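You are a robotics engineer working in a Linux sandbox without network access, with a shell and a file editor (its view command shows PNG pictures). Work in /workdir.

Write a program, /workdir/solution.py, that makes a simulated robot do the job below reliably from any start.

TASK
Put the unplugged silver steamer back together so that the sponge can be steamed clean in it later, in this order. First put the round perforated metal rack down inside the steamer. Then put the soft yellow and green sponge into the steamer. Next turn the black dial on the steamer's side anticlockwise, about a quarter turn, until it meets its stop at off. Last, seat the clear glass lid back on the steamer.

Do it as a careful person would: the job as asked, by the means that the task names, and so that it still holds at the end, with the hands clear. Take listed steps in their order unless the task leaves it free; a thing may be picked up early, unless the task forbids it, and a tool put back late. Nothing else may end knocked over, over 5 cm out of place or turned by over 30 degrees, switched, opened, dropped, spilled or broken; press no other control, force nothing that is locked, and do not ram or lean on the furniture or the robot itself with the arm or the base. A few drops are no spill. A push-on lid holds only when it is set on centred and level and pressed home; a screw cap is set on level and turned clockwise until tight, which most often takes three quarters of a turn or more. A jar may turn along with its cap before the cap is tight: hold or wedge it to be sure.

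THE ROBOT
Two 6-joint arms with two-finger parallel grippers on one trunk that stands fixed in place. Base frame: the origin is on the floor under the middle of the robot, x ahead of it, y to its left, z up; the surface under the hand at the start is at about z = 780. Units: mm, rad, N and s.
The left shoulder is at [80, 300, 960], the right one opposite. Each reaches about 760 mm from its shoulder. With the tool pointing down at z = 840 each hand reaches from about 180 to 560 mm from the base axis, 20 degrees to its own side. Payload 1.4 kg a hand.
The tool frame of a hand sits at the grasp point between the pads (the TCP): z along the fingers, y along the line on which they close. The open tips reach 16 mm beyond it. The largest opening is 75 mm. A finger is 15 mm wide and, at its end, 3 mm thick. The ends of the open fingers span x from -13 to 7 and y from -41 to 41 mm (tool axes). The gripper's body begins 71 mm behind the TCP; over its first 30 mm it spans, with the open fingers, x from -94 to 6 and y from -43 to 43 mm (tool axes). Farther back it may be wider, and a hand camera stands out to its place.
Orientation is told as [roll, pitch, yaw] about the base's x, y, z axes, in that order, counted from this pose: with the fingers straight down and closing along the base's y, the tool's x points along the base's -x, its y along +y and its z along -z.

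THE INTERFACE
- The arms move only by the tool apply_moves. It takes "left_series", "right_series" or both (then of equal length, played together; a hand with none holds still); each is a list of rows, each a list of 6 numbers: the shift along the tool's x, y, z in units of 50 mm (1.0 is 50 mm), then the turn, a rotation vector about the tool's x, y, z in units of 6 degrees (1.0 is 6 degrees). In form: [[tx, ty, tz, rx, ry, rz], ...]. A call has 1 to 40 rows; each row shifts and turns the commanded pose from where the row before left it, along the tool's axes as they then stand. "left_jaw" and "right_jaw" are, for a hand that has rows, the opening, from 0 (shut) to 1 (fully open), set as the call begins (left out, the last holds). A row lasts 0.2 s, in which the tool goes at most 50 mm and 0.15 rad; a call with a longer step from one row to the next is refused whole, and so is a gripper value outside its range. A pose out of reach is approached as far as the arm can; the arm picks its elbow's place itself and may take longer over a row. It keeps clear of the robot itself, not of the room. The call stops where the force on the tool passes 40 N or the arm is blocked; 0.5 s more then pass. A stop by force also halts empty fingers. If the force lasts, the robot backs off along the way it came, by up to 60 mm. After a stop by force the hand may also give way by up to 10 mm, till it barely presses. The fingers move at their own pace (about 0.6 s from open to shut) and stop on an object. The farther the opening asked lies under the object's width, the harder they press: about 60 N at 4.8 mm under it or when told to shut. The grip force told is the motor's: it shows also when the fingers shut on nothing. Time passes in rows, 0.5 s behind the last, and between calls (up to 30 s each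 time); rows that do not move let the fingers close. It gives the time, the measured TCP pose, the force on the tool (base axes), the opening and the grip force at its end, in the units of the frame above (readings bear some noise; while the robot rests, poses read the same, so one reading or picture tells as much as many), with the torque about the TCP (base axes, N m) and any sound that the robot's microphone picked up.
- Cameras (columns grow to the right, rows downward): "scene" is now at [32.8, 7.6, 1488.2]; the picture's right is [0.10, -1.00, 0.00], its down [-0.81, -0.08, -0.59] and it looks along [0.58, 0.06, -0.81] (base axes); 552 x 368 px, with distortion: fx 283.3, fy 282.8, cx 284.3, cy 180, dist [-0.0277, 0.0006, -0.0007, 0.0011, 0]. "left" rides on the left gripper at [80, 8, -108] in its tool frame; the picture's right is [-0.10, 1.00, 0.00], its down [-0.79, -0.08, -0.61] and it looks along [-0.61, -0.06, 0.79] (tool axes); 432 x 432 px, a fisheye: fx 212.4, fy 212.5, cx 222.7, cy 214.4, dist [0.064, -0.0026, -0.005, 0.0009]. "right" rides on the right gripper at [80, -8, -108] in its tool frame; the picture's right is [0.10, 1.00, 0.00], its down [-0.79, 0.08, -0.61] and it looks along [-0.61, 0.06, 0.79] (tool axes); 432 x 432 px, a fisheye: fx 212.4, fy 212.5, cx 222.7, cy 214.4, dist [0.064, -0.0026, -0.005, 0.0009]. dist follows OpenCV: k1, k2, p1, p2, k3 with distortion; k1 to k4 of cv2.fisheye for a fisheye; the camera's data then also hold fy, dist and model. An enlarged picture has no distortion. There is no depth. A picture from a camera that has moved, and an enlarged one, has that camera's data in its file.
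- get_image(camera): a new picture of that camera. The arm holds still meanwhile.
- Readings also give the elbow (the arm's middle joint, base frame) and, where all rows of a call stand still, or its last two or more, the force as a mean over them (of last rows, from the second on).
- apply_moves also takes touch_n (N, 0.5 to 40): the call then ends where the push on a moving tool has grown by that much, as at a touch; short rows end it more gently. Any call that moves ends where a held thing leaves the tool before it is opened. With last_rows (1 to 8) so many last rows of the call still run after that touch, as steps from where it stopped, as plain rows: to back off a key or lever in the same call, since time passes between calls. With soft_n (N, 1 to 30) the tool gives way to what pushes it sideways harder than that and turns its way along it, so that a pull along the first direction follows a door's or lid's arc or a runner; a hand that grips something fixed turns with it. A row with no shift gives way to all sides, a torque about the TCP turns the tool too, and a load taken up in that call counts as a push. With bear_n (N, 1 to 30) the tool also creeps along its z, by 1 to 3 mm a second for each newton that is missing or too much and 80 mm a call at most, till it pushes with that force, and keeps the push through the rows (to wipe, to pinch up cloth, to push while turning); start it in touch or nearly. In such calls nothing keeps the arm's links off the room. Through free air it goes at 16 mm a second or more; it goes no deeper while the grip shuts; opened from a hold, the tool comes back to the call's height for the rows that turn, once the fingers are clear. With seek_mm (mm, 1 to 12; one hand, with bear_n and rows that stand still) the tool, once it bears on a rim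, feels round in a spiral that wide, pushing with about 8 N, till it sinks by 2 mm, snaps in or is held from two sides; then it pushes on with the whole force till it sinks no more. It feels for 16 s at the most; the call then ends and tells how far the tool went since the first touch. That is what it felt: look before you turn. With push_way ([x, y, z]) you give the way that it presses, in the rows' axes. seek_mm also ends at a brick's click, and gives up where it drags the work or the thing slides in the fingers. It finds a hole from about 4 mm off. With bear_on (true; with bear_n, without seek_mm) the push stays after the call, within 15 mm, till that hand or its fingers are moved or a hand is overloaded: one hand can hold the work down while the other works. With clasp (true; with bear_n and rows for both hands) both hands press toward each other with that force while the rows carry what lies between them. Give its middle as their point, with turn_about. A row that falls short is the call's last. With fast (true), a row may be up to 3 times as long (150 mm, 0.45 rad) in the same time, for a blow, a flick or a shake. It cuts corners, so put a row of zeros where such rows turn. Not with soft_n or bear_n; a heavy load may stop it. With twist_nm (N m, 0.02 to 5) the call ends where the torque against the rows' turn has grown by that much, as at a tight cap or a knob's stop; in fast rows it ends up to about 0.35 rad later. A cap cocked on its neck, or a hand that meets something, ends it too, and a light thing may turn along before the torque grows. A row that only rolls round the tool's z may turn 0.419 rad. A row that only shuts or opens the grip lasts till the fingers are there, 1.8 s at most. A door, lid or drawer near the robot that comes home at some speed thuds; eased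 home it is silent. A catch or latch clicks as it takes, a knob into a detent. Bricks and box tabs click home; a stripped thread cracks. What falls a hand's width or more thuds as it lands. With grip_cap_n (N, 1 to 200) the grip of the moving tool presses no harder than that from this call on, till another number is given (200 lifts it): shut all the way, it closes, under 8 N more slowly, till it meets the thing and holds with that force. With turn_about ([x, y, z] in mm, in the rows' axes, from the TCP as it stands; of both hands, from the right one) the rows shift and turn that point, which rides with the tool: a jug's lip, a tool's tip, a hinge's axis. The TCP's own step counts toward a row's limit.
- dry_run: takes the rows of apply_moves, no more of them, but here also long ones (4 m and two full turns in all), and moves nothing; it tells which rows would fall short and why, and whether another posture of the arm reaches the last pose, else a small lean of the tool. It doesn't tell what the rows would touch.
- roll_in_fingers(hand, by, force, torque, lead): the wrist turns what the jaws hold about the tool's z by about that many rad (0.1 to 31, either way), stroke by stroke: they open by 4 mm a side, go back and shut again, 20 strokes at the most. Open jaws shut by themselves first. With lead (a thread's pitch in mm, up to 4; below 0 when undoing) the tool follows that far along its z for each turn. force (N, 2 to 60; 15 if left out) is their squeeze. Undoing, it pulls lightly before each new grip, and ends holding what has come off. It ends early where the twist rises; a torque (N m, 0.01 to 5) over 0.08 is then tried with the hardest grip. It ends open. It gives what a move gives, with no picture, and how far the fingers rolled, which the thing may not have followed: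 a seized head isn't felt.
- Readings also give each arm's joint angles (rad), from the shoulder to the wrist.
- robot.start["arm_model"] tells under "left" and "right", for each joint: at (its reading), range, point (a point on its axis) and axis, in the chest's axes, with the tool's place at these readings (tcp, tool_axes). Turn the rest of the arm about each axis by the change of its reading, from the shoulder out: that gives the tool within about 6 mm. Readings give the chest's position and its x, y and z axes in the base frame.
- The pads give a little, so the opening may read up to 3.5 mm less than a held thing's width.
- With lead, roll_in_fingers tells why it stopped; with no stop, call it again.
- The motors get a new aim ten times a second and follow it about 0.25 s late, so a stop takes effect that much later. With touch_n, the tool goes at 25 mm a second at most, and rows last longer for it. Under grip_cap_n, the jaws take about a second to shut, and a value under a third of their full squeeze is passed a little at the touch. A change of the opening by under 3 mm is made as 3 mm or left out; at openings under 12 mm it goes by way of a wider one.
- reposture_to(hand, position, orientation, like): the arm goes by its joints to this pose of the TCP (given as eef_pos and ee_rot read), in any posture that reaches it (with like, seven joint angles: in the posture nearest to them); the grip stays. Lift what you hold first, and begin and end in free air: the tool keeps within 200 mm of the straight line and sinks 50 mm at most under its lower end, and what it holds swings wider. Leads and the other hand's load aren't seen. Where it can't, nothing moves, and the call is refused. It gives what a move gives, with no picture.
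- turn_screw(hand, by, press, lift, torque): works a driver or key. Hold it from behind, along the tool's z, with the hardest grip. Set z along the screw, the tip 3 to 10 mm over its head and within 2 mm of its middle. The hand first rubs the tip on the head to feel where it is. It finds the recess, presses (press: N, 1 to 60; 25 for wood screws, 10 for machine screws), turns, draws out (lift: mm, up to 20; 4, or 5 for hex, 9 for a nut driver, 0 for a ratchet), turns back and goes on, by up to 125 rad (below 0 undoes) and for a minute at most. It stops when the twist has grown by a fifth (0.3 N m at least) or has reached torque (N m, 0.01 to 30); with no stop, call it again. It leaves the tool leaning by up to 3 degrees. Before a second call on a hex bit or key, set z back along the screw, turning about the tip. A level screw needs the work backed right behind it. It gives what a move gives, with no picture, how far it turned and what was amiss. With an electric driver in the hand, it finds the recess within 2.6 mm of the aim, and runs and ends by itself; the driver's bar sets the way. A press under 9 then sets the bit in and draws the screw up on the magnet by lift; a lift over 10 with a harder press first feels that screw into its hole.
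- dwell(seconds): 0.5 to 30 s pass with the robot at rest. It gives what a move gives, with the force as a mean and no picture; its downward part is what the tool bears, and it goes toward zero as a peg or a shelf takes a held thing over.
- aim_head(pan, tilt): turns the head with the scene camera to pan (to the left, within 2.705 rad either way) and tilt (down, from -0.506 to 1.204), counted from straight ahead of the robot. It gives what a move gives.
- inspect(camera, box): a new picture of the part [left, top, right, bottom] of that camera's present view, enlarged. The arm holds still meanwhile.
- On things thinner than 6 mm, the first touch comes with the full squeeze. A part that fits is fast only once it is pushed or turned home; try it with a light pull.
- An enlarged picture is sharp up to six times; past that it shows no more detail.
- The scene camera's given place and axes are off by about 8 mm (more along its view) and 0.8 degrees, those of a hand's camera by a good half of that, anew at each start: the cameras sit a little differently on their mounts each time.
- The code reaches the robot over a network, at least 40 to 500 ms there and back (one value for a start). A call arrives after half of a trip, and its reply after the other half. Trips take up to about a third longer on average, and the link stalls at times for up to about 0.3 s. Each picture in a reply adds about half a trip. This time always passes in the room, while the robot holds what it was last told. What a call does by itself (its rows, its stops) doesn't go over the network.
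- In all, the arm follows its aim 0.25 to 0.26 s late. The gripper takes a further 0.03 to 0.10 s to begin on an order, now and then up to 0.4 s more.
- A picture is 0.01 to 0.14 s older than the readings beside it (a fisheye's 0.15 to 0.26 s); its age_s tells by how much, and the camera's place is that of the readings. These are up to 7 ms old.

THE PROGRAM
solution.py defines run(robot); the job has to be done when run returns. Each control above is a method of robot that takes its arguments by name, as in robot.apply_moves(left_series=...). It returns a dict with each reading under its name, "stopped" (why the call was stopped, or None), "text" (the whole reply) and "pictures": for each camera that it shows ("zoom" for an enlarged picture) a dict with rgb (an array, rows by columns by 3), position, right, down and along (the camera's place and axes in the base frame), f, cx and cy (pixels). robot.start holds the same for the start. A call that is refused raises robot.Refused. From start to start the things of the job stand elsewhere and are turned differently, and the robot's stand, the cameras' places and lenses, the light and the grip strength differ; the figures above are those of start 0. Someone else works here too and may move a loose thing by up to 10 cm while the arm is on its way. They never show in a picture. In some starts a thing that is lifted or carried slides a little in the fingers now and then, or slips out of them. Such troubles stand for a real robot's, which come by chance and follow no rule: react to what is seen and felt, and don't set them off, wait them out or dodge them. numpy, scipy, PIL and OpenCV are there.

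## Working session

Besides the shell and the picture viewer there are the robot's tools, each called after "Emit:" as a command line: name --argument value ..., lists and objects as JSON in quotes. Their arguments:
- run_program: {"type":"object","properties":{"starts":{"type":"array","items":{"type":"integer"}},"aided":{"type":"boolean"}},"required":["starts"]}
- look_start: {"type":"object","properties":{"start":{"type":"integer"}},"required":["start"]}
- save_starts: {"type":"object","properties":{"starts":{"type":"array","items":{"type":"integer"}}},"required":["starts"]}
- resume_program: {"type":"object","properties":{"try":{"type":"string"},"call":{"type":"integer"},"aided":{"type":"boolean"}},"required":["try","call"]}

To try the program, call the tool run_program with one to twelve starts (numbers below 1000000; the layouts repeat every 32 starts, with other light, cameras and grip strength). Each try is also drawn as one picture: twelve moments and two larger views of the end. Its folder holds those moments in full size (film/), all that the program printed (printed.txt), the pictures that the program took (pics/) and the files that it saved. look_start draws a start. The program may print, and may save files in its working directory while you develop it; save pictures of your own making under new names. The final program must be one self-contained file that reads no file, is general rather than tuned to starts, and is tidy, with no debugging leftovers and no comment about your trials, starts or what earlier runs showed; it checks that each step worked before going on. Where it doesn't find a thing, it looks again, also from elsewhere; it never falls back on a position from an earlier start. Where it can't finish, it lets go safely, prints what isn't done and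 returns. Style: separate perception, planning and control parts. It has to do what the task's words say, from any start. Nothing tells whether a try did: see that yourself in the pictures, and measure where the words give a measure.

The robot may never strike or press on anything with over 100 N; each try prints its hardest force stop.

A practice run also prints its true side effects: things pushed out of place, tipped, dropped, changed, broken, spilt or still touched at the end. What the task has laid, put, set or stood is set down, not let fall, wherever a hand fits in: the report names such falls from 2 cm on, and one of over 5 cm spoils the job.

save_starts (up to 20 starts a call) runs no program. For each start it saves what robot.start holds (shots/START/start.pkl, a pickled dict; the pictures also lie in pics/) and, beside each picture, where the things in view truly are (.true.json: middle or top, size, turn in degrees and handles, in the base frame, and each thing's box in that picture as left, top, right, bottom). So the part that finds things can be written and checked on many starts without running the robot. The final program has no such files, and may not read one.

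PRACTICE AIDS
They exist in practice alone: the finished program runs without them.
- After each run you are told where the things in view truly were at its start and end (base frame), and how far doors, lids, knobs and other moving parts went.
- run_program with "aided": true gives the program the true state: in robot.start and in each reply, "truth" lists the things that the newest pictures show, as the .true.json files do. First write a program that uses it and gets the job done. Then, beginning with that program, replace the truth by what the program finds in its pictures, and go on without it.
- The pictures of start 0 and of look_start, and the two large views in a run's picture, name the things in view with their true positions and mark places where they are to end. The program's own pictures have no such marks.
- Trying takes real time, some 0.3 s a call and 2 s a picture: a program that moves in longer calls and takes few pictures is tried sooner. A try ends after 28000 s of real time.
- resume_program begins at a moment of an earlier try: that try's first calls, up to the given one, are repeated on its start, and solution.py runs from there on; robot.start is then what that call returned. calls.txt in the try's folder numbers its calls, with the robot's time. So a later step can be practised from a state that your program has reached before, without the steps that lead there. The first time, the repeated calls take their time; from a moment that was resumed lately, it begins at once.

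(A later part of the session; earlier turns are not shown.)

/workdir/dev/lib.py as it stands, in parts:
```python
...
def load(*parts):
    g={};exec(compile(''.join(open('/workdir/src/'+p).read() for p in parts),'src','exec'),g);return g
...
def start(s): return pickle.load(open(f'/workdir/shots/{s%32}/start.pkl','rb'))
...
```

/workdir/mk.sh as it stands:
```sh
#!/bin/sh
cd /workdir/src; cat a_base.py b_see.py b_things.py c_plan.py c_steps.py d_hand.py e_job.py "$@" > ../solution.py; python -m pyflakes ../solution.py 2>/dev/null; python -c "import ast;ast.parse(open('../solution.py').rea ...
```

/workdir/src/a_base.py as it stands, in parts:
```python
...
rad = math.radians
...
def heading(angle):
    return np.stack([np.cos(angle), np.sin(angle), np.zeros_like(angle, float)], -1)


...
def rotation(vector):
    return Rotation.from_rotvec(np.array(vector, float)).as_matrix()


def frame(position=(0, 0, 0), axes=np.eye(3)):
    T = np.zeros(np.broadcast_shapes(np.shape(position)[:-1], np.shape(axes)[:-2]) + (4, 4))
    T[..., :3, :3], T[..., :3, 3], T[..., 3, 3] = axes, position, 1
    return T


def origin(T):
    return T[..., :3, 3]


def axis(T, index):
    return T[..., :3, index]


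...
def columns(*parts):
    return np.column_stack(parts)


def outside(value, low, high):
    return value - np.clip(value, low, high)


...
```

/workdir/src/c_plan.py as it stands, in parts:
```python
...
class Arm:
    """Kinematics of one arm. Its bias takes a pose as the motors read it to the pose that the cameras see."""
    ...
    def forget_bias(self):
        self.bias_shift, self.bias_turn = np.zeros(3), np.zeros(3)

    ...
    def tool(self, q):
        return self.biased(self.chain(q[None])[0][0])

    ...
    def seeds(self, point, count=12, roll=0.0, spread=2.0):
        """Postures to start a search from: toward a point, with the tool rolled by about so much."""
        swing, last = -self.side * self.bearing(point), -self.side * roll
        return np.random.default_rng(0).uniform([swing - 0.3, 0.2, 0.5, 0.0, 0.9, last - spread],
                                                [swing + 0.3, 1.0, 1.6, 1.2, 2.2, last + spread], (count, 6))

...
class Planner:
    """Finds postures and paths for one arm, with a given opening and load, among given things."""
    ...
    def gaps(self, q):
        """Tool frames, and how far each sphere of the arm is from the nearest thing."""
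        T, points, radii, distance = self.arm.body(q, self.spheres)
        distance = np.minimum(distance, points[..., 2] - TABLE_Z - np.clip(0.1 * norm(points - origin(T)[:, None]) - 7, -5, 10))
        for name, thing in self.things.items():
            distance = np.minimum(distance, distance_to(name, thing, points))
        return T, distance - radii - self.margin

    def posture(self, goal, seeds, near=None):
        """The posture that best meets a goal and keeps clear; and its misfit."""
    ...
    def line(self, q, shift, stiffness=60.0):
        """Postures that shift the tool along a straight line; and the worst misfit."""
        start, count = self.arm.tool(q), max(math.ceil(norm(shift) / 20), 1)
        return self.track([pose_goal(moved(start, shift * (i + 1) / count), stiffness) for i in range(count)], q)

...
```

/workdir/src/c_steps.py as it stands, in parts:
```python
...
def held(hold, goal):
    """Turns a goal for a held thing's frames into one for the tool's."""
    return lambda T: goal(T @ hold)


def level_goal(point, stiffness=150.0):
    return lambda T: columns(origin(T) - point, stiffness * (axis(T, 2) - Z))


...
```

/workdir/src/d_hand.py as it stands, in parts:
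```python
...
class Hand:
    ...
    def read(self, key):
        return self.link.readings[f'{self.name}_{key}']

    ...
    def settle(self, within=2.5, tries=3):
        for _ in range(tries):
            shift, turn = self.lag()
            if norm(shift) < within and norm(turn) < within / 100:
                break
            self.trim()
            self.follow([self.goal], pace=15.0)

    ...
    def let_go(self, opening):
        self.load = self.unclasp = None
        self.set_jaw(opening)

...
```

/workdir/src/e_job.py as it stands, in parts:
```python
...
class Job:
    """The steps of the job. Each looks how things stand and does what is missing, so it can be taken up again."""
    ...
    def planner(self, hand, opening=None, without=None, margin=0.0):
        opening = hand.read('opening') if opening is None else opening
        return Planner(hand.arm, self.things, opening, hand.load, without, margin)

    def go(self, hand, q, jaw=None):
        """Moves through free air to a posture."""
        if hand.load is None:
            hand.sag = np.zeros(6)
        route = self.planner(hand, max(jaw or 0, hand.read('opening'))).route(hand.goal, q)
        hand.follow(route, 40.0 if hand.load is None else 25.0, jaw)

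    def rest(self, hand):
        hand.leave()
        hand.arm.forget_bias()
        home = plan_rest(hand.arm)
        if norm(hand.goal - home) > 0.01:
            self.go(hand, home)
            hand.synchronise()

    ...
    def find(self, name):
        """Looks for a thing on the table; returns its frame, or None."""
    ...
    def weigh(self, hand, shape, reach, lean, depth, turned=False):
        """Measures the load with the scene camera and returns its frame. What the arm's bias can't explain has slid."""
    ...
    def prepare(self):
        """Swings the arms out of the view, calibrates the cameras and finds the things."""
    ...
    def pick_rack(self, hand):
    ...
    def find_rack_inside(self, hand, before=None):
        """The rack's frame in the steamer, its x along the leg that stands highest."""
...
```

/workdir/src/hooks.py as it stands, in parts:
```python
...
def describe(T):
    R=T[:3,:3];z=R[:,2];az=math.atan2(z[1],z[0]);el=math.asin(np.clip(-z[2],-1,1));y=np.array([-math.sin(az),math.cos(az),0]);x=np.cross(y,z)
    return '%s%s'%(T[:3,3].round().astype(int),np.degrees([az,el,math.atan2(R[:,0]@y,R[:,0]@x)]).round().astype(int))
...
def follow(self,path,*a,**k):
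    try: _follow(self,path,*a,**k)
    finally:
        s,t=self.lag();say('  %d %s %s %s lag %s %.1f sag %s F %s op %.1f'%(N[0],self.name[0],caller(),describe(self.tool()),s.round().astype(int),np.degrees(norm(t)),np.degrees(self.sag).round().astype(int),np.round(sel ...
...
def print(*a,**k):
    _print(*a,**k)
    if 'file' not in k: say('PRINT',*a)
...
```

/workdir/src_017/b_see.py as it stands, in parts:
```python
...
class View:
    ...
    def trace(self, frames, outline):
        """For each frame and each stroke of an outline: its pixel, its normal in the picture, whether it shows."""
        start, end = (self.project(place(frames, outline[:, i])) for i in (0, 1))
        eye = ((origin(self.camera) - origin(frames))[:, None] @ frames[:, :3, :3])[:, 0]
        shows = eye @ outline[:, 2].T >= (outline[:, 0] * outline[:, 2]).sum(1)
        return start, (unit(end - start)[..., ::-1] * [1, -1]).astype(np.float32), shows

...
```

```bash
cd /workdir; cat > dev/sl.sh <<'E'
sed 's/  */ /g; s/\[ /[/g; s/\.0\([],]\)/\1/g' /workdir/runs/$1_start$2/trace.txt | cut -c1-120 | sed -n '/^shift/,$p' | grep -E "both|TRUE steamer|jaw grip|=====|^shift|^moved|!!" | head -${3:-60}
E
for s in 30; do echo "#### $s"; sh dev/sl.sh 021 $s 75; done
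```

```text
#### 30
shift [-150. 0. 0.]
 TRUE steamer c [652, -1, 900] y -89.0 t 0
 28 l jaw grip<grasp_rim [654 97 1016][-1 37 0] op 16.5
 29 r jaw grip<grasp_rim [656 -103 1015][0 37 0] op 16.5
 30 l both [655 98 1018][-1 37 -1] lag [0 -1 -2] 0.3 sag [0 -2 -2 -3 1 0] F [-9 5 -10] op 16.5
 30 r both [655 -102 1017][1 37 0] lag [0 0 -1] 0.4 sag [0 -2 -2 -3 1 0] F [-14 -7 -12] op 16.2
 TRUE steamer c [633, 0, 900] y -89.0 t 0
 31 l both [633 95 1019][-2 37 -1] lag [-7 2 -2] 1.7 sag [0 -2 -2 -2 0 0] F [12 -2 -3] op 16.5
 31 r both [634 -100 1018][1 38 1] lag [-7 -2 -3] 1.7 sag [0 -2 -2 -2 1 0] F [11 2 -2] op 16.2
 TRUE steamer c [610, 1, 905] y -89.0 t 3
 32 l both [603 96 1023][-2 39 -1] lag [-7 1 -6] 2.1 sag [0 -2 -2 -2 1 0] F [9 -1 -2] op 16.2
 32 r both [605 -98 1022][1 38 1] lag [-8 -3 -6] 2.4 sag [0 -2 -2 -2 1 0] F [12 2 -2] op 16.2
 TRUE steamer c [591, 2, 910] y -88.0 t 7
 33 l both [575 96 1028][-1 39 -1] lag [-9 0 -10] 2.6 sag [0 -2 -2 -1 1 0] F [12 -2 -1] op 16.2
 33 r both [580 -98 1027][1 39 1] lag [-12 -4 -11] 3.3 sag [0 -2 -2 -2 1 0] F [11 0 -1] op 16.5
 TRUE steamer c [576, 1, 917] y -88.0 t 13
 34 l both [548 95 1033][-1 39 0] lag [-11 1 -15] 3.3 sag [0 -2 -2 -1 1 0] F [8 0 0] op 16.2
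 34 r both [552 -98 1031][1 39 1] lag [-14 -3 -15] 3.8 sag [0 -2 -2 -1 1 0] F [12 2 -1] op 16.5
 TRUE steamer c [558, 1, 923] y -88.0 t 20
 35 l both [516 94 1035][-1 39 0] lag [-9 2 -17] 3.7 sag [0 -2 -2 -1 1 0] F [9 -1 -1] op 15.8
 35 r both [520 -100 1033][0 39 1] lag [-12 -2 -16] 3.6 sag [0 -2 -2 -1 1 0] F [9 0 -1] op 16.5
 36 l both [517 95 1034][-2 39 0] lag [0 0 1] 0.8 sag [0 0 0 0 0 0] F [2 0 1] op 15.8
 36 r both [521 -100 1031][0 39 1] lag [-1 0 1] 0.4 sag [0 0 0 0 0 0] F [4 1 1] op 16.5
 TRUE steamer c [561, -3, 920] y -93.0 t 17
 TRUE steamer c [602, -4, 900] y -94.0 t 0
moved [-49.5 -3.8 0. ]
 60 l jaw grip<grasp_rim [607 92 1010][-1 47 0] op 16.5
 61 r jaw grip<grasp_rim [606 -106 1009][1 49 -1] op 16.5
 62 l both [607 92 1012][-3 47 -1] lag [0 0 -2] 0.7 sag [0 -2 -2 -2 1 0] F [-10 5 -10] op 16.5
 62 r both [606 -107 1011][1 48 -1] lag [0 0 -2] 0.6 sag [0 -2 -2 -2 1 0] F [6 2 0] op 16.5
 TRUE steamer c [603, -4, 900] y -94.0 t 0
 63 l both [612 95 1012][-3 47 -1] lag [19 0 -3] 3.5 sag [0 -2 -2 -3 1 0] F [-19 6 -9] op 16.5
 63 r both [609 -108 1011][2 48 -1] lag [20 2 -3] 3.4 sag [0 -2 -2 -3 1 0] F [-15 -2 -3] op 16.5
 TRUE steamer c [617, -4, 904] y -94.0 t 4
 64 l both [630 95 1015][-3 43 -3] lag [23 2 -7] 3.6 sag [0 -2 -2 -3 1 0] F [-2 -6 0] op 16.5
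 64 r both [632 -108 1015][2 44 0] lag [20 4 -8] 3.6 sag [0 -2 -2 -3 1 0] F [-20 -4 -6] op 16.5
 TRUE steamer c [616, -4, 903] y -94.0 t 3
 65 l both [627 94 1014][-3 43 -2] lag [3 0 2] 0.6 sag [0 0 0 0 0 0] F [3 -3 1] op 16.5
 65 r both [628 -107 1015][2 44 0] lag [3 -1 1] 0.6 sag [0 0 0 0 0 0] F [-3 1 -2] op 16.5
 TRUE steamer c [609, -4, 900] y -94.0 t 0
 87 l jaw grip<grasp_rim [613 94 1015][-1 45 0] op 16.2
 88 r jaw grip<grasp_rim [613 -105 1015][1 47 0] op 16.2
 89 l both [613 94 1016][-2 45 -1] lag [0 0 -2] 0.5 sag [0 -2 -2 -2 1 0] F [-13 7 -9] op 16.2
 89 r both [613 -106 1017][2 47 -1] lag [0 0 -2] 0.5 sag [0 -2 -2 -2 1 0] F [-5 -2 -6] op 16.2
 TRUE steamer c [610, -4, 901] y -94.0 t 0
 90 l both [617 96 1017][-2 44 -1] lag [16 0 -4] 2.5 sag [0 -2 -2 -3 1 0] F [0 -4 0] op 16.2
 90 r both [617 -107 1017][2 46 0] lag [16 2 -4] 3.1 sag [0 -2 -2 -3 1 0] F [8 6 6] op 16.2
 TRUE steamer c [623, -5, 901] y -91.0 t 1
 !! 91 stopped in row 6 (left hand): the held thing left the tool; the commanded pose is now the measured one [('stopped
 91 l both [663 98 1054][-4 32 -5] lag [0 -1 1] 0.2 sag [0 0 0 0 0 0] F [0 0 -1] op 0.0
 91 r both [634 -108 1017][4 43 -1] lag [0 1 0] 0.1 sag [0 0 0 0 0 0] F [-2 1 2] op 15.8
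 TRUE steamer c [623, -5, 900] y -91.0 t 0
 92 l both [663 98 1055][-4 32 -5] lag [0 0 1] 0.2 sag [0 0 0 0 0 0] F [-4 1 -2] op 0.0
 92 r both [633 -108 1017][4 43 -1] lag [0 0 0] 0.3 sag [0 0 0 0 0 0] F [4 3 3] op 15.8
 TRUE steamer c [622, -5, 900] y -91.0 t 0
 115 l jaw grip<grasp_rim [627 90 1012][-2 42 0] op 17.2
 116 r jaw grip<grasp_rim [623 -106 1009][1 45 0] op 16.8
 117 l both [627 92 1013][-3 43 0] lag [0 -1 -2] 0.7 sag [0 -2 -2 -2 1 0] F [-3 2 -7] op 16.8
 117 r both [625 -108 1010][1 45 1] lag [-1 1 -2] 0.5 sag [0 -2 -2 -2 1 0] F [9 5 -1] op 16.8
 TRUE steamer c [629, -5, 900] y -91.0 t 0
 118 l both [638 95 1013][-3 41 -1] lag [18 1 -2] 3.4 sag [0 -2 -2 -3 1 0] F [-16 2 -6] op 16.8
 118 r both [634 -109 1010][1 44 1] lag [18 5 -3] 4.5 sag [0 -2 -2 -3 1 0] F [4 6 6] op 17.2
 119 l both [636 93 1013][-4 41 -1] lag [2 1 0] 0.3 sag [0 0 0 0 0 0] F [12 -6 4] op 16.8
 119 r both [631 -108 1009][1 44 1] lag [2 -1 1] 0.6 sag [0 0 0 0 0 0] F [-4 0 0] op 17.2
 TRUE steamer c [629, -5, 900] y -90.0 t 0
 142 l jaw grip<grasp_rim [633 91 1009][-2 41 0] op 17.2
 143 r jaw grip<grasp_rim [633 -106 1006][0 44 0] op 17.5
 TRUE steamer c [628, -5, 900] y -90.0 t 0
 144 l both [634 93 1011][-2 42 0] lag [-1 -1 -1] 0.4 sag [0 -2 -2 -2 1 0] F [7 -2 -1] op 17.2
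 144 r both [633 -108 1008][1 44 0] lag [0 2 -2] 1.0 sag [0 -2 -2 -2 1 0] F [-6 -3 -8] op 17.2
 TRUE steamer c [629, -5, 900] y -90.0 t 0
 145 l both [637 95 1011][-2 42 -1] lag [17 2 -2] 3.4 sag [0 -2 -2 -3 1 0] F [-12 1 -6] op 17.2
 145 r both [636 -109 1008][1 44 0] lag [17 7 -3] 4.4 sag [0 -2 -2 -3 1 0] F [0 4 3] op 17.2
 TRUE steamer c [629, -5, 900] y -91.0 t 0
 146 l both [635 94 1010][-3 41 -1] lag [2 1 1] 0.1 sag [0 0 0 0 0 0] F [8 -5 5] op 17.2
```

View /workdir/runs/021_start30/film.png

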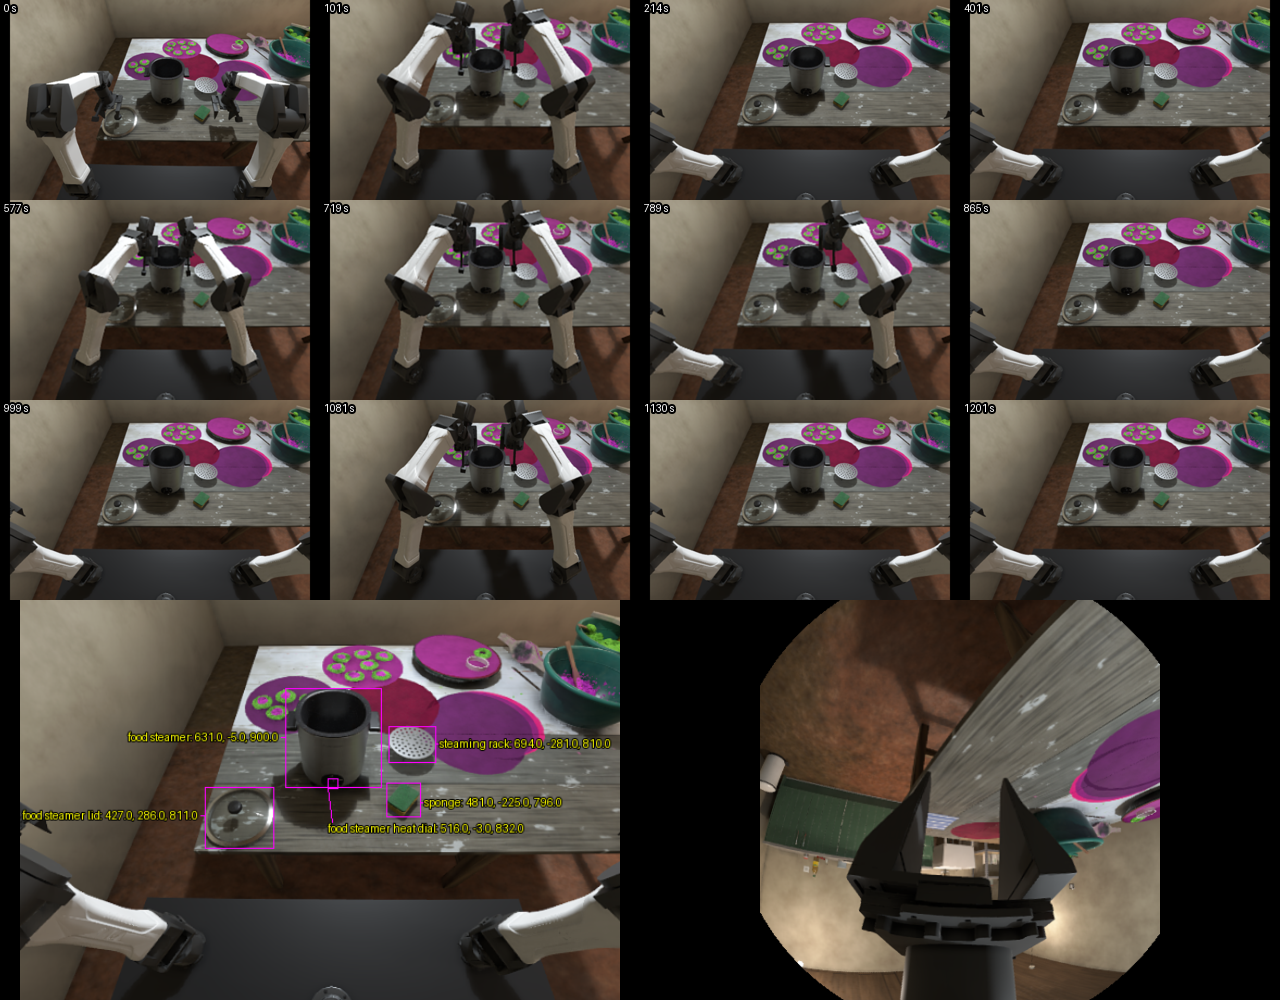

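```bash
cd /workdir; ls runs | sed 's/_start/ /' | awk '{a[$1]=a[$1]" "$2} END{for(k in a) print k, a[k]}' | sort; for r in 001 002 003 004 005 006; do d=$(ls -d runs/${r}_* | head -1); echo "== $d $(wc -l < $d/solution.py)"; awk '/^def run/{p=1} p' $d/solution.py | head -32 | cut -c1-170; done
```

```text
003  4
004  4
005  4
006  4
007  4
008  4
009  4
010  22
011  0 1 13 17 2 25 28 29 3 5 7 8
012  0 1 3 8
013  3
014  3
015  0 3
016  1 3 8
017  0 13 17 2 25 28 29 4 5 6 7 9
018  32 34 36 38 41 45 48 49 53 55 61 62
019  0 16 19 23 29 30
020  0 19 29 30
021  0 19 29 30
==  
==  
== runs/003_start4 12
def run(robot):
    for t in robot.start['truth'] if isinstance(robot.start['truth'],list) else [robot.start['truth']]:
        print(t)
    tr=robot.start['truth']
    for i,b in enumerate([[280,80,380,220],[400,130,500,200],[180,145,280,225],[300,180,360,220]]):
        r=robot.inspect(camera='scene',box=b)
        print(r['text'],{k:v for k,v in r['pictures']['zoom'].items() if k!='rgb'},r['pictures']['zoom']['rgb'].shape)
    r=robot.get_image(camera='left'); print(r['text'], r['pictures'].keys())
    r=robot.apply_moves(left_series=[[0,0,-1,0,0,0]]*2); print(r['text'], r['pictures'].keys(), r.keys())
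    r=robot.dry_run(left_series=[[0,0,-10,0,0,0]]*2); print(r)
== runs/004_start4 65
def run(robot):
    x=X(robot)
    rk=np.array(x.truth('steaming rack')['centre']); st=np.array(x.truth('food steamer')['centre'])
    h='right'
    p,R=x.cmd[h]
    x.go(h,p+[0,0,100],tag='up')
    for i in range(3): x.go(h,x.cmd[h][0],tag='still')
    # side view of the rack
    R=frame([1,0,-0.6],[-0.6,0,-1]) @ Rot.from_rotvec([0,0,np.pi*0]).as_matrix()
    x.go(h,[400,-400,930],R,tag='side')
    x.go(h,[420,-400,900],R,tag='side')
    robot.get_image(camera=h)
    robot.inspect(camera=h,box=[150,200,400,400])
    x.go(h,[400,-400,1100],R0,tag='up')
    x.go(h,[st[0]-40,st[1],1100],R0,tag='over pot')
    robot.get_image(camera=h)
    robot.inspect(camera=h,box=[100,50,350,300])
    x.go(h,[st[0]+40,st[1],1100],R0,tag='over pot')
    robot.get_image(camera=h)
    robot.inspect(camera='scene',box=[280,0,460,130])
    x.go(h,[st[0]+20,st[1],1020],R0,tag='in pot')
    robot.get_image(camera=h)
    robot.inspect(camera='scene',box=[280,30,460,160])
    x.go(h,[st[0]+20,st[1],1100],R0,tag='over pot')
== runs/005_start4 82
def run(robot):
    x=X(robot); h='right'
    cam=robot.start['pictures']['scene']['position']
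    P=np.array([480,-200,1100.])
    v=unit(P-cam)
    p,R=x.cmd[h]
    x.go(h,p+[0,0,100],tag='up')
    z=unit(np.cross(v,np.cross([0.3,1,0],v)))
    x.go(h,[480,-400,1100],tool(20,30,0))
    z=unit(np.cross([0,0,1],v))
    for name,R in (('alongy',frame(z,np.cross(v,z))),('alongx',frame(z,v))):
        x.go(h,P,R,tag=name); print(x.last[h+'_joint angles'])
        for jaw in (1,0):
            x.go(h,jaw=jaw);x.go(h,jaw=jaw)
            x.zoom(P-R[:,2]*110,130,name+str(jaw))
== runs/006_start4 97
def run(robot):
    x=X(robot); h='right'
    rk=np.array(x.truth('steaming rack')['centre']); st=np.array(x.truth('food steamer')['centre']); rk[2]=840
    p,R=x.cmd[h]
    x.go(h,p+[0,0,80],tag='up')
    R=tool(40,10,90)
    x.go(h,rk-R[:,2]*150+[0,0,90],tool(30,25,90),tag='pre0',jaw=0.5)
    x.go(h,rk-R[:,2]*130,R,tag='pre')
    x.shot(h,'pre'); x.keep('prez',robot.inspect(camera=h,box=[110,100,330,320]))
    x.go(h,rk-R[:,2]*62-[0,0,8],R,v=15,tag='at')
    x.shot(h,'at'); x.zoom(rk,110,'at')
    x.go(h,jaw=0,tag='shut');x.go(h,jaw=0,tag='shut')
    x.shot(h,'shut'); x.zoom(rk,110,'shut'); x.tell('steaming rack')
    x.go(h,x.cmd[h][0]+[0,0,280],tool(40,0,90),v=25,tag='lift')
    x.tell('steaming rack');x.shot(h,'lifted')
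    R=tool(30,0,90)
    c=np.array([st[0],st[1],1110])
    x.go(h,c-R[:,2]*62,R,v=25,tag='over')
    r=x.shot('scene'); t=x.truth('steaming rack',r); print(t)
    e=np.array(t['centre'])-c; e[2]=0
    x.go(h,x.cmd[h][0]-e,tag='corr')
    x.tell('steaming rack');x.shot(h,'over');x.zoom(c,130,'over')
    x.go(h,x.cmd[h][0]-[0,0,45],v=10,tag='down')
    x.tell('steaming rack')
    x.go(h,jaw=0.5,tag='open');x.go(h,tag='open')
    x.go(h,x.cmd[h][0]-R[:,2]*60+[0,0,30],tag='back')
    x.tell('steaming rack');x.zoom([st[0],st[1],1000],130,'after')
    R=tool(25,55,0)
    x.go(h,[st[0]+40,st[1]+20,1090],R,jaw=1)
    x.shot(h,'look')ls: cannot access 'runs/001_*': No such file or directory
bash: /solution.py: No such file or directory
awk: fatal: cannot open file `/solution.py' for reading: No such file or directory
ls: cannot access 'runs/002_*': No such file or directory
bash: /solution.py: No such file or directory
awk: fatal: cannot open file `/solution.py' for reading: No such file or directory
```

```bash
cd /workdir; cp runs/006_start4/solution.py solution.py; for r in 007 008 009 010; do d=$(ls -d runs/${r}_* | head -1); echo "== $d"; awk '/^def run/{p=1} p' $d/solution.py | head -40 | cut -c1-150; done
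```

```text
== runs/007_start4
def run(robot):
    x=X(robot); h='right'
    rk=np.array(x.truth('steaming rack')['centre']); st=np.array(x.truth('food steamer')['centre']); rk[2]=840
    p,R=x.cmd[h]
    x.go(h,p+[0,0,80],tag='up')
    R=tool(40,10,90)
    x.go(h,rk-R[:,2]*150+[0,0,90],tool(30,25,90),tag='pre0',jaw=0.5)
    x.go(h,rk-R[:,2]*130,R,tag='pre')
    x.go(h,rk-R[:,2]*52-[0,0,8],R,v=15,tag='at')
    x.go(h,jaw=0,tag='shut');x.go(h,jaw=0,tag='shut')
    x.tell('steaming rack')
    x.go(h,x.cmd[h][0]+[0,0,280],tool(40,0,90),v=25,tag='lift')
    x.tell('steaming rack');x.shot(h,'lifted')
    for roll in (60,0,-30,-60,-90):
        R=tool(40,0,roll)
        x.go(h,[480,-250,1150],R,tag='roll')
        x.tell('steaming rack')
        x.zoom(x.pose(h)[0]+R[:,2]*60,100,'roll%d'%roll)
== runs/008_start4
def run(robot):
    link=Link(robot);H=Hand(link,'right');arm=H.arm
    t=true(link,'steaming rack',robot.start);rk=np.array(t['centre']);rk[2]=839;leg=rad(t['yaw']+17.2)
    t=true(link,'food steamer',robot.start);pot=np.array(t['centre']);yaw=rad(t['yaw'])
    rad_az=math.atan2(rk[1]+300,rk[0]-60)
    az=leg+math.pi+rad(-20)*-1*-1
    az=leg+math.pi+rad(LEGOFF)
    az=(az-rad_az+rad(50))%rad(120)+rad_az-rad(50)
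    legaz=az-math.pi-rad(LEGOFF)
    c=66*np.array([math.sin(rad(OFF)),0,math.cos(rad(OFF))])
    flat=tool_axes(az,0,rad(90));Rr=flat.T@np.c_[heading(legaz),heading(legaz+math.pi/2),UP]
    print('az',np.degrees(az),'leg in tool',c+57.5*Rr[:,0])
    g=rk-flat@c
    for el in(8,12,16,20,24):
        R=tool_axes(az,rad(el),rad(90));q,e=arm.ik(g-heading(az)*50,R)
        if e<1:break
    p,R0=H.pose();H.follow([(p+UP*80,R0)],tag='up')
    q1,e=arm.ik(g-heading(az)*55+UP*90,R,q);H.go_joints(q1,jaw=40,tag='above')
    H.follow([(g-heading(az)*55-UP*5,R)],tag='pre')
    H.follow([H.trimmed(g-UP*7,R)],step=15,tag='at')
    H.follow([(H.aim[0]+UP*2*el*.6,R)]*3,step=10,jaw=0,tag='shut')
    true(link,'steaming rack')
    H.follow([(H.aim[0]+UP*290,tool_axes(az,rad(5),rad(90)))],step=25,tag='lift')
    def inhand(tag):
        r=zoom(link,H.pose()[0]+H.pose()[1]@c,120,tag);t=true(link,'steaming rack',r);p,R=H.pose()
        cc=R.T@(np.array(t['centre'])-p)+29*Rr[:,2];print('   centre in tool',cc);return cc
    c1=inhand('lifted')
    path=plan_insert(arm,pot,yaw,c1,Rr)
    H.go_joints(path[0],tag='hover')
    c2=inhand('hover')
    path=plan_insert(arm,pot,yaw,c2,Rr)
    H.follow([H.trimmed(*arm.pose(path[0]))],tag='hover2');inhand('hover2')
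    n=len(path)//2
    H.follow([H.trimmed(*arm.pose(q)) for q in path[1:n]],step=12,tag='half');inhand('half')
    P=[H.trimmed(*arm.pose(q)) for q in path[n:]];P.append((P[-1][0]-UP*15,P[-1][1]))
    H.follow(P,step=6,touch_n=8,tag='down');inhand('down')
    H.follow([H.aim]*3,jaw=14,tag='open');true(link,'steaming rack')
    H.follow([H.aim]*2,jaw=30,tag='open');true(link,'steaming rack')
    H.joint_path(path[-3:n-1:-1],step=12,tag='out');true(link,'steaming rack',zoom(link,pot+UP*100,120,'out'))
    H.joint_path(path[n::-1],jaw=0,tag='out')
== runs/009_start4
def run(robot):
    link=Link(robot);H=Hand(link,'right');arm=H.arm
    t=true(link,'steaming rack',robot.start);rk=np.array(t['centre']);rk[2]=839;leg=rad(t['yaw']+17.2)
    t=true(link,'food steamer',robot.start);pot=np.array(t['centre']);yaw=rad(t['yaw'])
    rad_az=math.atan2(rk[1]+300,rk[0]-60)
    az=leg+math.pi+rad(-20)*-1*-1
    az=leg+math.pi+rad(LEGOFF)
    az=(az-rad_az+rad(50))%rad(120)+rad_az-rad(50)
    legaz=az-math.pi-rad(LEGOFF)
    c=60*np.array([math.sin(rad(OFF)),0,math.cos(rad(OFF))])
    flat=tool_axes(az,0,rad(90));Rr=flat.T@np.c_[heading(legaz),heading(legaz+math.pi/2),UP]
    print('az',np.degrees(az),'leg in tool',c+57.5*Rr[:,0])
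    g=rk-flat@c
    for el in(8,12,16,20,24):
        R=tool_axes(az,rad(el),rad(90));q,e=arm.ik(g-heading(az)*50,R)
        if e<1:break
    p,R0=H.pose();H.follow([(p+UP*80,R0)],tag='up')
    q1,e=arm.ik(g-heading(az)*55+UP*90,R,q);H.go_joints(q1,jaw=40,tag='above')
    H.follow([(g-heading(az)*55-UP*5,R)],tag='pre')
    H.follow([H.trimmed(g-UP*7,R)],step=15,tag='at')
    H.follow([(H.aim[0]+UP*2*el*.6,R)]*3,step=10,jaw=0,tag='shut')
    true(link,'steaming rack')
    H.follow([(H.aim[0]+UP*290,tool_axes(az,rad(5),rad(90)))],step=25,tag='lift')
    def inhand(tag):
        r=zoom(link,H.pose()[0]+H.pose()[1]@c,120,tag);t=true(link,'steaming rack',r);p,R=H.pose()
        cc=R.T@(np.array(t['centre'])-p)+29*Rr[:,2];print('   centre in tool',cc);return cc
    c1=inhand('lifted')
    path=plan_insert(arm,pot,yaw,c1,Rr)
    H.go_joints(path[0],tag='hover')
    c2=inhand('hover')
    path=plan_insert(arm,pot,yaw,c2,Rr)
    H.joint_path(path[:2],step=12,tag='d0');inhand('d0')
    for k in range(2,len(path),3):
        H.follow([H.trimmed(*arm.pose(q)) for q in path[k:k+3]],step=10,tag='d');inhand('d%d'%k)
    n=len(path)//2
    for k in range(2):
        H.follow([(H.aim[0]-UP*7,H.aim[1])],step=5,tag='down');inhand('down')
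    H.follow([H.aim]*3,jaw=14,tag='open');true(link,'steaming rack')
    H.follow([H.aim]*2,jaw=30,tag='open');true(link,'steaming rack')
    H.joint_path(path[-3:n-1:-1],step=12,tag='out');true(link,'steaming rack',zoom(link,pot+UP*100,120,'out'))
== runs/010_start22
def run(robot):
    link=Link(robot);H=Hand(link,'right');arm=H.arm
    d=true(link,'food steamer heat dial',robot.start);c=np.array(d['centre']);out=np.array(d['axis']);az=math.atan2(-out[1],-out[0])
    zoom(link,c,40,'dial')
    p,R0=H.pose();H.follow([(p+UP*80,R0)],tag='up')
    for tag,a,el,roll,dist in(('front',0,35,0,60),('side',25,15,90,45),('side2',-20,15,90,50)):
        R=tool_axes(az+rad(a),rad(el),rad(roll));q,e=arm.ik(c-R[:,2]*dist,R);print(e)
        if e>2: continue
        H.go_joints(q,tag=tag,jaw=40);shot(link,'right',tag)
        keep(link,tag+'z',robot.inspect(camera='right',box=[130,90,330,290]))
    H.follow([(H.aim[0]+[-60,-60,100],H.aim[1])])
    H=Hand(link,'left');arm=H.arm
    l=np.array(true(link,'food steamer lid',robot.start)['handles'][0])
    R=tool_axes(0,rad(40),0)
    H.follow([(H.aim[0]+UP*60,H.aim[1]),(l-R[:,2]*70,R)],tag='pre',jaw=60);shot(link,'left','lid');keep(link,'lidz',robot.inspect(camera='left',box=[1
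    H.follow([H.trimmed(l,R)],step=15,tag='at');shot(link,'left','lidat');zoom(link,l,50,'lidat')
    H.follow([H.aim]*3,jaw=0,tag='shut')
    H.follow([(l+UP*200,R)],step=20,tag='lift');true(link,'food steamer lid',shot(link,'left','lifted'))
    H.follow([(l+UP*330+[30,-30,0],tool_axes(0,rad(10),0))],step=20,tag='lift');true(link,'food steamer lid',zoom(link,H.pose()[0],110,'up'))
    H.follow([(H.aim[0],tool_axes(0,rad(-10),0))],step=20,tag='lift');true(link,'food steamer lid',zoom(link,H.pose()[0],110,'edge'))
```

Emit:
run_program --starts '[4]' --aided true

```text
start 4: the program ran to its end; ended at 28 s after 31 calls; force stops 0; side effects: steaming rack was let fall 5 cm into its place; picture: runs/022_start4/film.png
truly, at the start (base frame, mm): steaming rack middle [578.0, -312.0, 810.0], turned 88.0 degrees; food steamer middle [553.0, -50.0, 900.0], turned -90.0 degrees; sponge middle [312.0, -297.0, 796.0]; food steamer heat dial middle [438.0, -50.0, 832.0], turned to 120.0 degrees (shut 210.0, open 0.0); food steamer lid middle [487.0, 233.0, 811.0], turned 69.0 degrees; net mat middle [697.0, -592.0, 782.0], its own corners [[848.0, -730.0, 783.0], [851.0, -457.0, 781.0], [562.0, -439.0, 781.0], [543.0, -727.0, 782.0]], 100% lying open
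truly, at the end (base frame, mm): food steamer middle [553.0, -50.0, 900.0], turned -90.0 degrees; sponge middle [312.0, -297.0, 796.0]; food steamer heat dial middle [438.0, -50.0, 832.0], turned to 120.0 degrees (shut 210.0, open 0.0); food steamer lid middle [487.0, 233.0, 811.0], turned 69.0 degrees; food steamer cord middle [765.0, -23.0, 793.0]; raw flower cracker middle [809.0, 78.0, 786.0]; raw flower cracker middle [828.0, 170.0, 786.0]
truly, parts that move: food steamer heat dial turns from 210 (shut) to 0 (open) degrees: 120 at the start, 120 to 120 on the way, 120 at the end
1.0, 1.5] op 38.0 0.0  
at r t 7.7 pos [ 529.1 -352.   844.2] err [-2.1 -0.8  1.4] rerr [0.  0.1 0.1] F [-4.4, 0.9, 4.0] op 38.0 0.0  
shut r t 9.1 pos [ 530.5 -352.5  846.2] err [-0.7 -1.3  3.4] rerr [-0.3 -0.5  0.1] F [-2.0, 0.5, 2.9] op 2.5 54.0  
shut r t 9.9 pos [ 530.6 -352.5  846.3] err [-0.6 -1.3  3.5] rerr [-0.3 -0.5  0.1] F [-2.2, 0.9, 2.0] op 2.5 54.2  
   TRUE steaming rack {'centre': [582.0, -308.0, 814.0], 'yaw': 89.0, 'tilt': 8, 'foot_top_z': [767.0, 860.0]}
lift r t 13.0 pos [ 531.6 -351.4  992.6] err [   0.4   -0.2 -130.2] rerr [-3.   3.9 -0.3] F [-0.1, 0.4, -0.3] op 0.0 42.1 stopped in row 7 (right hand): the held thing left the tool; the commanded pose is now the measured one [('stopped in row 7 (right hand)', 'the held thing left the tool; the commanded pose is now the measured one')]
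   TRUE steaming rack {'centre': [494.0, -390.0, 810.0], 'yaw': 81.0, 'tilt': 0, 'foot_top_z': [779.0, 840.0]}
over r t 16.5 pos [ 498.6  -82.5 1102.4] err [-0.7 -1.5 -7.6] rerr [-0.2  0.6  0. ] F [0.3, -0.9, -1.5] op 0.0 41.8  
{'name': 'steaming rack', 'centre': [494.0, -390.0, 810.0], 'size': [160.0, 160.0, 61.0], 'yaw': 81.0, 'tilt': 0, 'foot_top_z': [779.0, 840.0]}
corr r t 19.1 pos [ 551.7  231.9 1117.2] err [ -6.6 -27.1   7.2] rerr [ 0.8 -0.2  0.1] F [-6.4, -7.7, -2.2] op 0.0 41.1  [('right hand out of reach, approached as far as the arm can', 'row 9 (row 9: the arm would meet the other arm; short by 25.0 mm and 0.0 rad)')]
   TRUE steaming rack {'centre': [494.0, -390.0, 810.0], 'yaw': 81.0, 'tilt': 0, 'foot_top_z': [779.0, 840.0]}
down r t 21.4 pos [ 552.4  232.2 1077.5] err [0.7 0.3 5.3] rerr [ 0.1 -0.1 -0. ] F [0.0, 1.2, 3.0] op 0.0 41.1  
   TRUE steaming rack {'centre': [494.0, -390.0, 810.0], 'yaw': 81.0, 'tilt': 0, 'foot_top_z': [779.0, 840.0]}
open r t 22.7 pos [ 552.5  232.2 1076.3] err [0.8 0.3 4.1] rerr [-0. -0.  0.] F [-0.9, -0.1, 1.6] op 38.0 0.0  
open r t 23.5 pos [ 552.5  232.2 1076.2] err [0.8 0.3 4. ] rerr [-0. -0.  0.] F [-0.7, -0.5, 2.3] op 38.0 0.0  
back r t 24.6 pos [ 504.4  205.1 1089.9] err [  4.7   3.2 -12.3] rerr [-0.9  0.7  0.1] F [4.1, 3.1, -1.3] op 38.0 0.0  
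   TRUE steaming rack {'centre': [494.0, -390.0, 810.0], 'yaw': 81.0, 'tilt': 0, 'foot_top_z': [779.0, 840.0]}
 r t 27.7 pos [ 557.6   58.3 1099.9] err [-35.4  88.3   9.9] rerr [ 35.1  -1.  -14.7] F [-2.0, -0.1, 2.2] op 75.0 0.2  [('right hand out of reach, approached as far as the arm can', 'row 10 (row 10: the arm is stretched; short by 10.0 mm and 0.07 rad)')]
```

```bash
cd /workdir; cat > src/x5.py <<'E'
def run(robot):
    job=JOB[0]=Job(robot);job.prepare();job.find('rack');S=job.find('steamer')
    hand=job.hands[1];job.pick_rack(hand);hand.arm.forget_bias()
    def plan(lift,seeds): return job.planner(hand,3,'steamer').posture(held(hand.load[1],level_goal(origin(S)+Z*lift)),seeds)[0]
    job.go(hand,plan(100,hand.goal))
    for lift in(80,50,35):
        hand.settle(4.0);job.weigh(hand,'rack',30,.15,30,turned=True);hand.follow([plan(lift,hand.goal)],8.0)
    hand.settle();job.weigh(hand,'rack',10,.1,10)
    hand.let_go(40);hand.follow(hand.line(Z*30-60*axis(hand.tool(),2)),12.0);job.rest(hand)
    job.find_rack_inside(hand);job.rest(hand)
E
./mk.sh hooks.py x5.py
```

```text
(no output)
```

Emit:
run_program --starts '[4,30]' --aided true

```text
start 4: the program ran to its end; ended at 94 s after 45 calls; force stops 0; side effects: trivet was dropped, not set down; steaming rack was let fall 9 cm into its place; picture: runs/023_start4/film.png
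truly, at the start (base frame, mm): steaming rack middle [578.0, -312.0, 810.0], turned 88.0 degrees; food steamer middle [553.0, -50.0, 900.0], turned -90.0 degrees; sponge middle [312.0, -297.0, 796.0]; food steamer heat dial middle [438.0, -50.0, 832.0], turned to 120.0 degrees (shut 210.0, open 0.0); food steamer lid middle [487.0, 233.0, 811.0], turned 69.0 degrees; net mat middle [697.0, -592.0, 782.0], its own corners [[848.0, -730.0, 783.0], [851.0, -457.0, 781.0], [562.0, -439.0, 781.0], [543.0, -727.0, 782.0]], 100% lying open
truly, at the end (base frame, mm): steaming rack middle [552.0, -55.0, 899.0], turned -91.0 degrees; food steamer middle [553.0, -50.0, 900.0], turned -90.0 degrees; sponge middle [312.0, -297.0, 796.0]; food steamer heat dial middle [438.0, -50.0, 832.0], turned to 120.0 degrees (shut 210.0, open 0.0); food steamer lid middle [487.0, 233.0, 811.0], turned 69.0 degrees
truly, parts that move: food steamer heat dial turns from 210 (shut) to 0 (open) degrees: 120 at the start, 120 to 120 on the way, 120 at the end

start 30: the program crashed; ended at 78 s after 44 calls; force stops 0; side effects: trivet was dropped, not set down; steaming rack was let fall 14 cm into its place; picture: runs/023_start30/film.png
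truly, at the start (base frame, mm): steaming rack middle [694.0, -281.0, 810.0], turned 11.0 degrees; food steamer middle [653.0, 0.0, 900.0], turned -90.0 degrees; sponge middle [481.0, -225.0, 796.0]; food steamer heat dial middle [538.0, 0.0, 832.0], turned to 120.0 degrees (shut 210.0, open 0.0); food steamer lid middle [427.0, 286.0, 811.0], turned -173.0 degrees
truly, at the end (base frame, mm): steaming rack middle [650.0, -5.0, 882.0], turned -74.0 degrees; food steamer middle [653.0, 0.0, 900.0], turned -90.0 degrees; sponge middle [481.0, -225.0, 796.0]; food steamer heat dial middle [538.0, 0.0, 832.0], turned to 120.0 degrees (shut 210.0, open 0.0); food steamer lid middle [427.0, 286.0, 811.0], turned -173.0 degrees
truly, parts that move: food steamer heat dial turns from 210 (shut) to 0 (open) degrees: 120 at the start, 120 to 120 on the way, 120 at the end
Traceback (most recent call last):
  File "solution.py", line 1803, in run
    job.find_rack_inside(hand);job.rest(hand)
    ~~~~~~~~~~~~~~~~~~~~^^^^^^
  File "solution.py", line 1447, in find_rack_inside
    raise Trouble('the rack is not to be seen in the steamer')
<run_path>.Trouble: the rack is not to be seen in the steamer
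```

```bash
cd /workdir; for s in 29 0 19; do echo "#### $s"; sh dev/sl.sh 021 $s 400 | sed '/^moved/q' | grep -E "TRUE|moved|shift|!!" | sed 's/TRUE steamer c//' | cut -c1-40 | tr '\n' '|'; echo; done
cd dev; cat > k9.py <<'E'
from k4 import *
globals().update(load('a_base.py','b_see.py','b_things.py','c_plan.py','c_steps.py','d_hand.py'))
exec(open('/workdir/src/hooks.py').read().split('def describe')[1].join(['def describe','']).split('def thing')[0])
a=Arm(start(0),'left')
for d in(560,600,650):
    S=frame([80+d,300,1020.],rotation(Z*rad(180)));P=Planner(a,{'steamer':S},0,margin=-4);print(d)
    for az in range(0,360,30):
        way=heading(rad(az));o=[]
        for r in(30,45):
            def g(T):
                out,aside,up=np.array([way,np.cross(Z,way),Z])@(origin(T)+15*axis(T,2)-origin(S)+125*Z).T
                return columns(outside(out,r,70),0.3*outside(aside,-10,10),0.3*up)
            q,m=P.posture(g,a.seeds(origin(S),24));T=a.tool(q);e=origin(T)+15*axis(T,2)-origin(S)
            o.append('short %3.0f r%2.0f gap%3.0f %-15s'%(e[2]+125,e@way,P.gaps(q[None])[1].min(),'['+describe(T).split('][')[1]))
        print('  ',az,*o)
E
python k9.py
```

```text
#### 29
shift [-140. -100. 0.]|  [651, 100, 901] y -89.0 t 1|  [631, 86, 902] y -89.0 t 1|  [604, 67, 902] y -90.0 t 1|  [575, 46, 902] y -90.0 t 1|  [547, 27, 902] y -90.0 t 1|  [518, 8, 902] y -91.0 t 1|  [518, 8, 901] y -91.0 t 1|  [518, 9, 901] y -91.0 t 1|  [518, 10, 900] y -90.0 t 0|moved [-133.7 -90.2 0. ]|
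#### 0
shift [-100. -15. 0.]|  [606, 16, 900] y -7.0 t 0|  [582, 12, 900] y -6.0 t 0|  [566, 19, 900] y 0.0 t 0| !! 33 stopped in row 6 (right hand): th|  [548, 14, 902] y 1.0 t 1|  [540, 20, 900] y 6.0 t 0| !! 62 stopped in row 5 (right hand): th|  [539, 21, 900] y 5.0 t 0|  [534, 19, 902] y 6.0 t 2|  [520, 10, 904] y 5.0 t 3|  [520, 11, 904] y 5.0 t 3|  [522, 9, 902] y 4.0 t 1|  [525, 9, 900] y 4.0 t 0|moved [-82.2 -7. 0. ]|
#### 19
shift [-90. 60. 0.]|  [588, -69, 900] y -76.0 t 0|  [586, -68, 900] y -77.0 t 0|  [580, -63, 905] y -77.0 t 3|  [555, -47, 903] y -77.0 t 2|  [537, -34, 907] y -77.0 t 4|  [515, -17, 907] y -77.0 t 4|  [515, -18, 906] y -77.0 t 3|  [516, -23, 903] y -81.0 t 2|  [517, -27, 900] y -81.0 t 0|moved [-73.4 41.8 0. ]|
560
   0 short  10 r50 gap -0 [   0   64 -116] short   7 r50 gap -0 [ -5  64 111]  
   30 short   0 r54 gap -0 [ 19  63 123]   short   0 r55 gap -0 [ 17  63 123]  
   60 short   1 r56 gap -0 [ -4  63 109]   short   0 r56 gap  0 [ 22  65 134]  
   90 short   9 r52 gap -0 [36 62 91]      short  -0 r69 gap -0 [ 37  66 134]  
   120 short  -2 r76 gap -1 [-26  17  65]   short  61 r45 gap -1 [-5 69 84]     
   150 short  42 r20 gap -4 [ 42  59 -31]   short  -2 r76 gap -1 [-62   7 142]  
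   180 short  37 r30 gap -1 [11 64  0]      short  46 r40 gap -1 [-28  62 -22]  
   210 short  -2 r76 gap -1 [-27  20  58]   short  20 r42 gap -2 [-35  60 -77]  
   240 short  18 r44 gap -0 [-18  64 -66]   short  11 r45 gap -0 [-26  65 -92]  
   270 short   3 r62 gap -0 [ -36   65 -116] short  12 r56 gap -0 [ -38   61 -102]
   300 short   0 r66 gap  0 [ -19   65 -126] short   0 r60 gap -0 [ -15   68 -119]
   330 short   1 r55 gap -0 [ -20   64 -132] short   0 r54 gap -0 [ -17   65 -132]
600
   0 short  23 r50 gap -0 [-18  51  90]   short  23 r50 gap -0 [-18  51  90]  
   30 short  19 r52 gap -0 [-6 54 92]      short  19 r52 gap -0 [-6 54 92]     
   60 short  18 r54 gap -0 [ 0 55 91]      short  18 r54 gap -0 [ 1 55 91]     
   90 short  31 r66 gap -1 [15 50 61]      short  31 r65 gap -1 [14 50 60]     
   120 short  -2 r76 gap -1 [-13  11 108]   short  -2 r76 gap -1 [-23  15  73]  
   150 short  -2 r76 gap -1 [16 18 95]      short  -2 r76 gap -1 [16 18 95]     
   180 short  -2 r76 gap -1 [ 48   7 -58]   short  -2 r76 gap -1 [ 48   7 -58]  
   210 short  -2 r76 gap -1 [-5  3 22]      short  -2 r76 gap -1 [-5  3 22]     
   240 short  -2 r76 gap -1 [ 23  23 -77]   short  -2 r76 gap -1 [ 23  23 -77]  
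   270 short  38 r50 gap -1 [ -9  50 -48]   short  38 r50 gap -1 [ -9  50 -48]  
   300 short  21 r58 gap -0 [ -2  55 -99]   short  21 r58 gap -0 [ -2  55 -99]  
   330 short  22 r55 gap -0 [   4   54 -100] short  22 r55 gap -0 [   4   54 -100]
650
   0 short  61 r30 gap -1 [-9 36 59]      short  64 r44 gap -1 [-9 33 69]     
   30 short  58 r46 gap -1 [-3 35 63]      short  58 r46 gap -1 [-3 35 63]     
   60 short  57 r54 gap -2 [ 7 35 45]      short  57 r53 gap -2 [ 7 35 45]     
   90 short  57 r49 gap -2 [ 9 35 43]      short  -3 r76 gap -1 [-47  -1  91]  
   120 short  -2 r76 gap -1 [-19  16  86]   short  -2 r76 gap -1 [-19  16  86]  
   150 short  -3 r76 gap -1 [13 -2 90]      short  -3 r76 gap -1 [13 -2 90]     
   180 short  -2 r76 gap -1 [ 46   8 -76]   short  -2 r76 gap -1 [ 46   8 -76]  
   210 short  -3 r76 gap -1 [-12   1 -73]   short  -3 r76 gap -1 [-12   3  96]  
   240 short  -3 r76 gap -1 [23 16 99]      short  -3 r76 gap -1 [23 16 99]     
   270 short  -3 r76 gap -1 [47  3 83]      short  -3 r76 gap -1 [47 -1 90]     
   300 short  -2 r75 gap -1 [ 58   5 -22]   short   0 r75 gap -1 [53  2 14]     
   330 short  64 r53 gap -1 [  2  35 -74]   short  64 r53 gap -1 [  2  35 -74]  
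```

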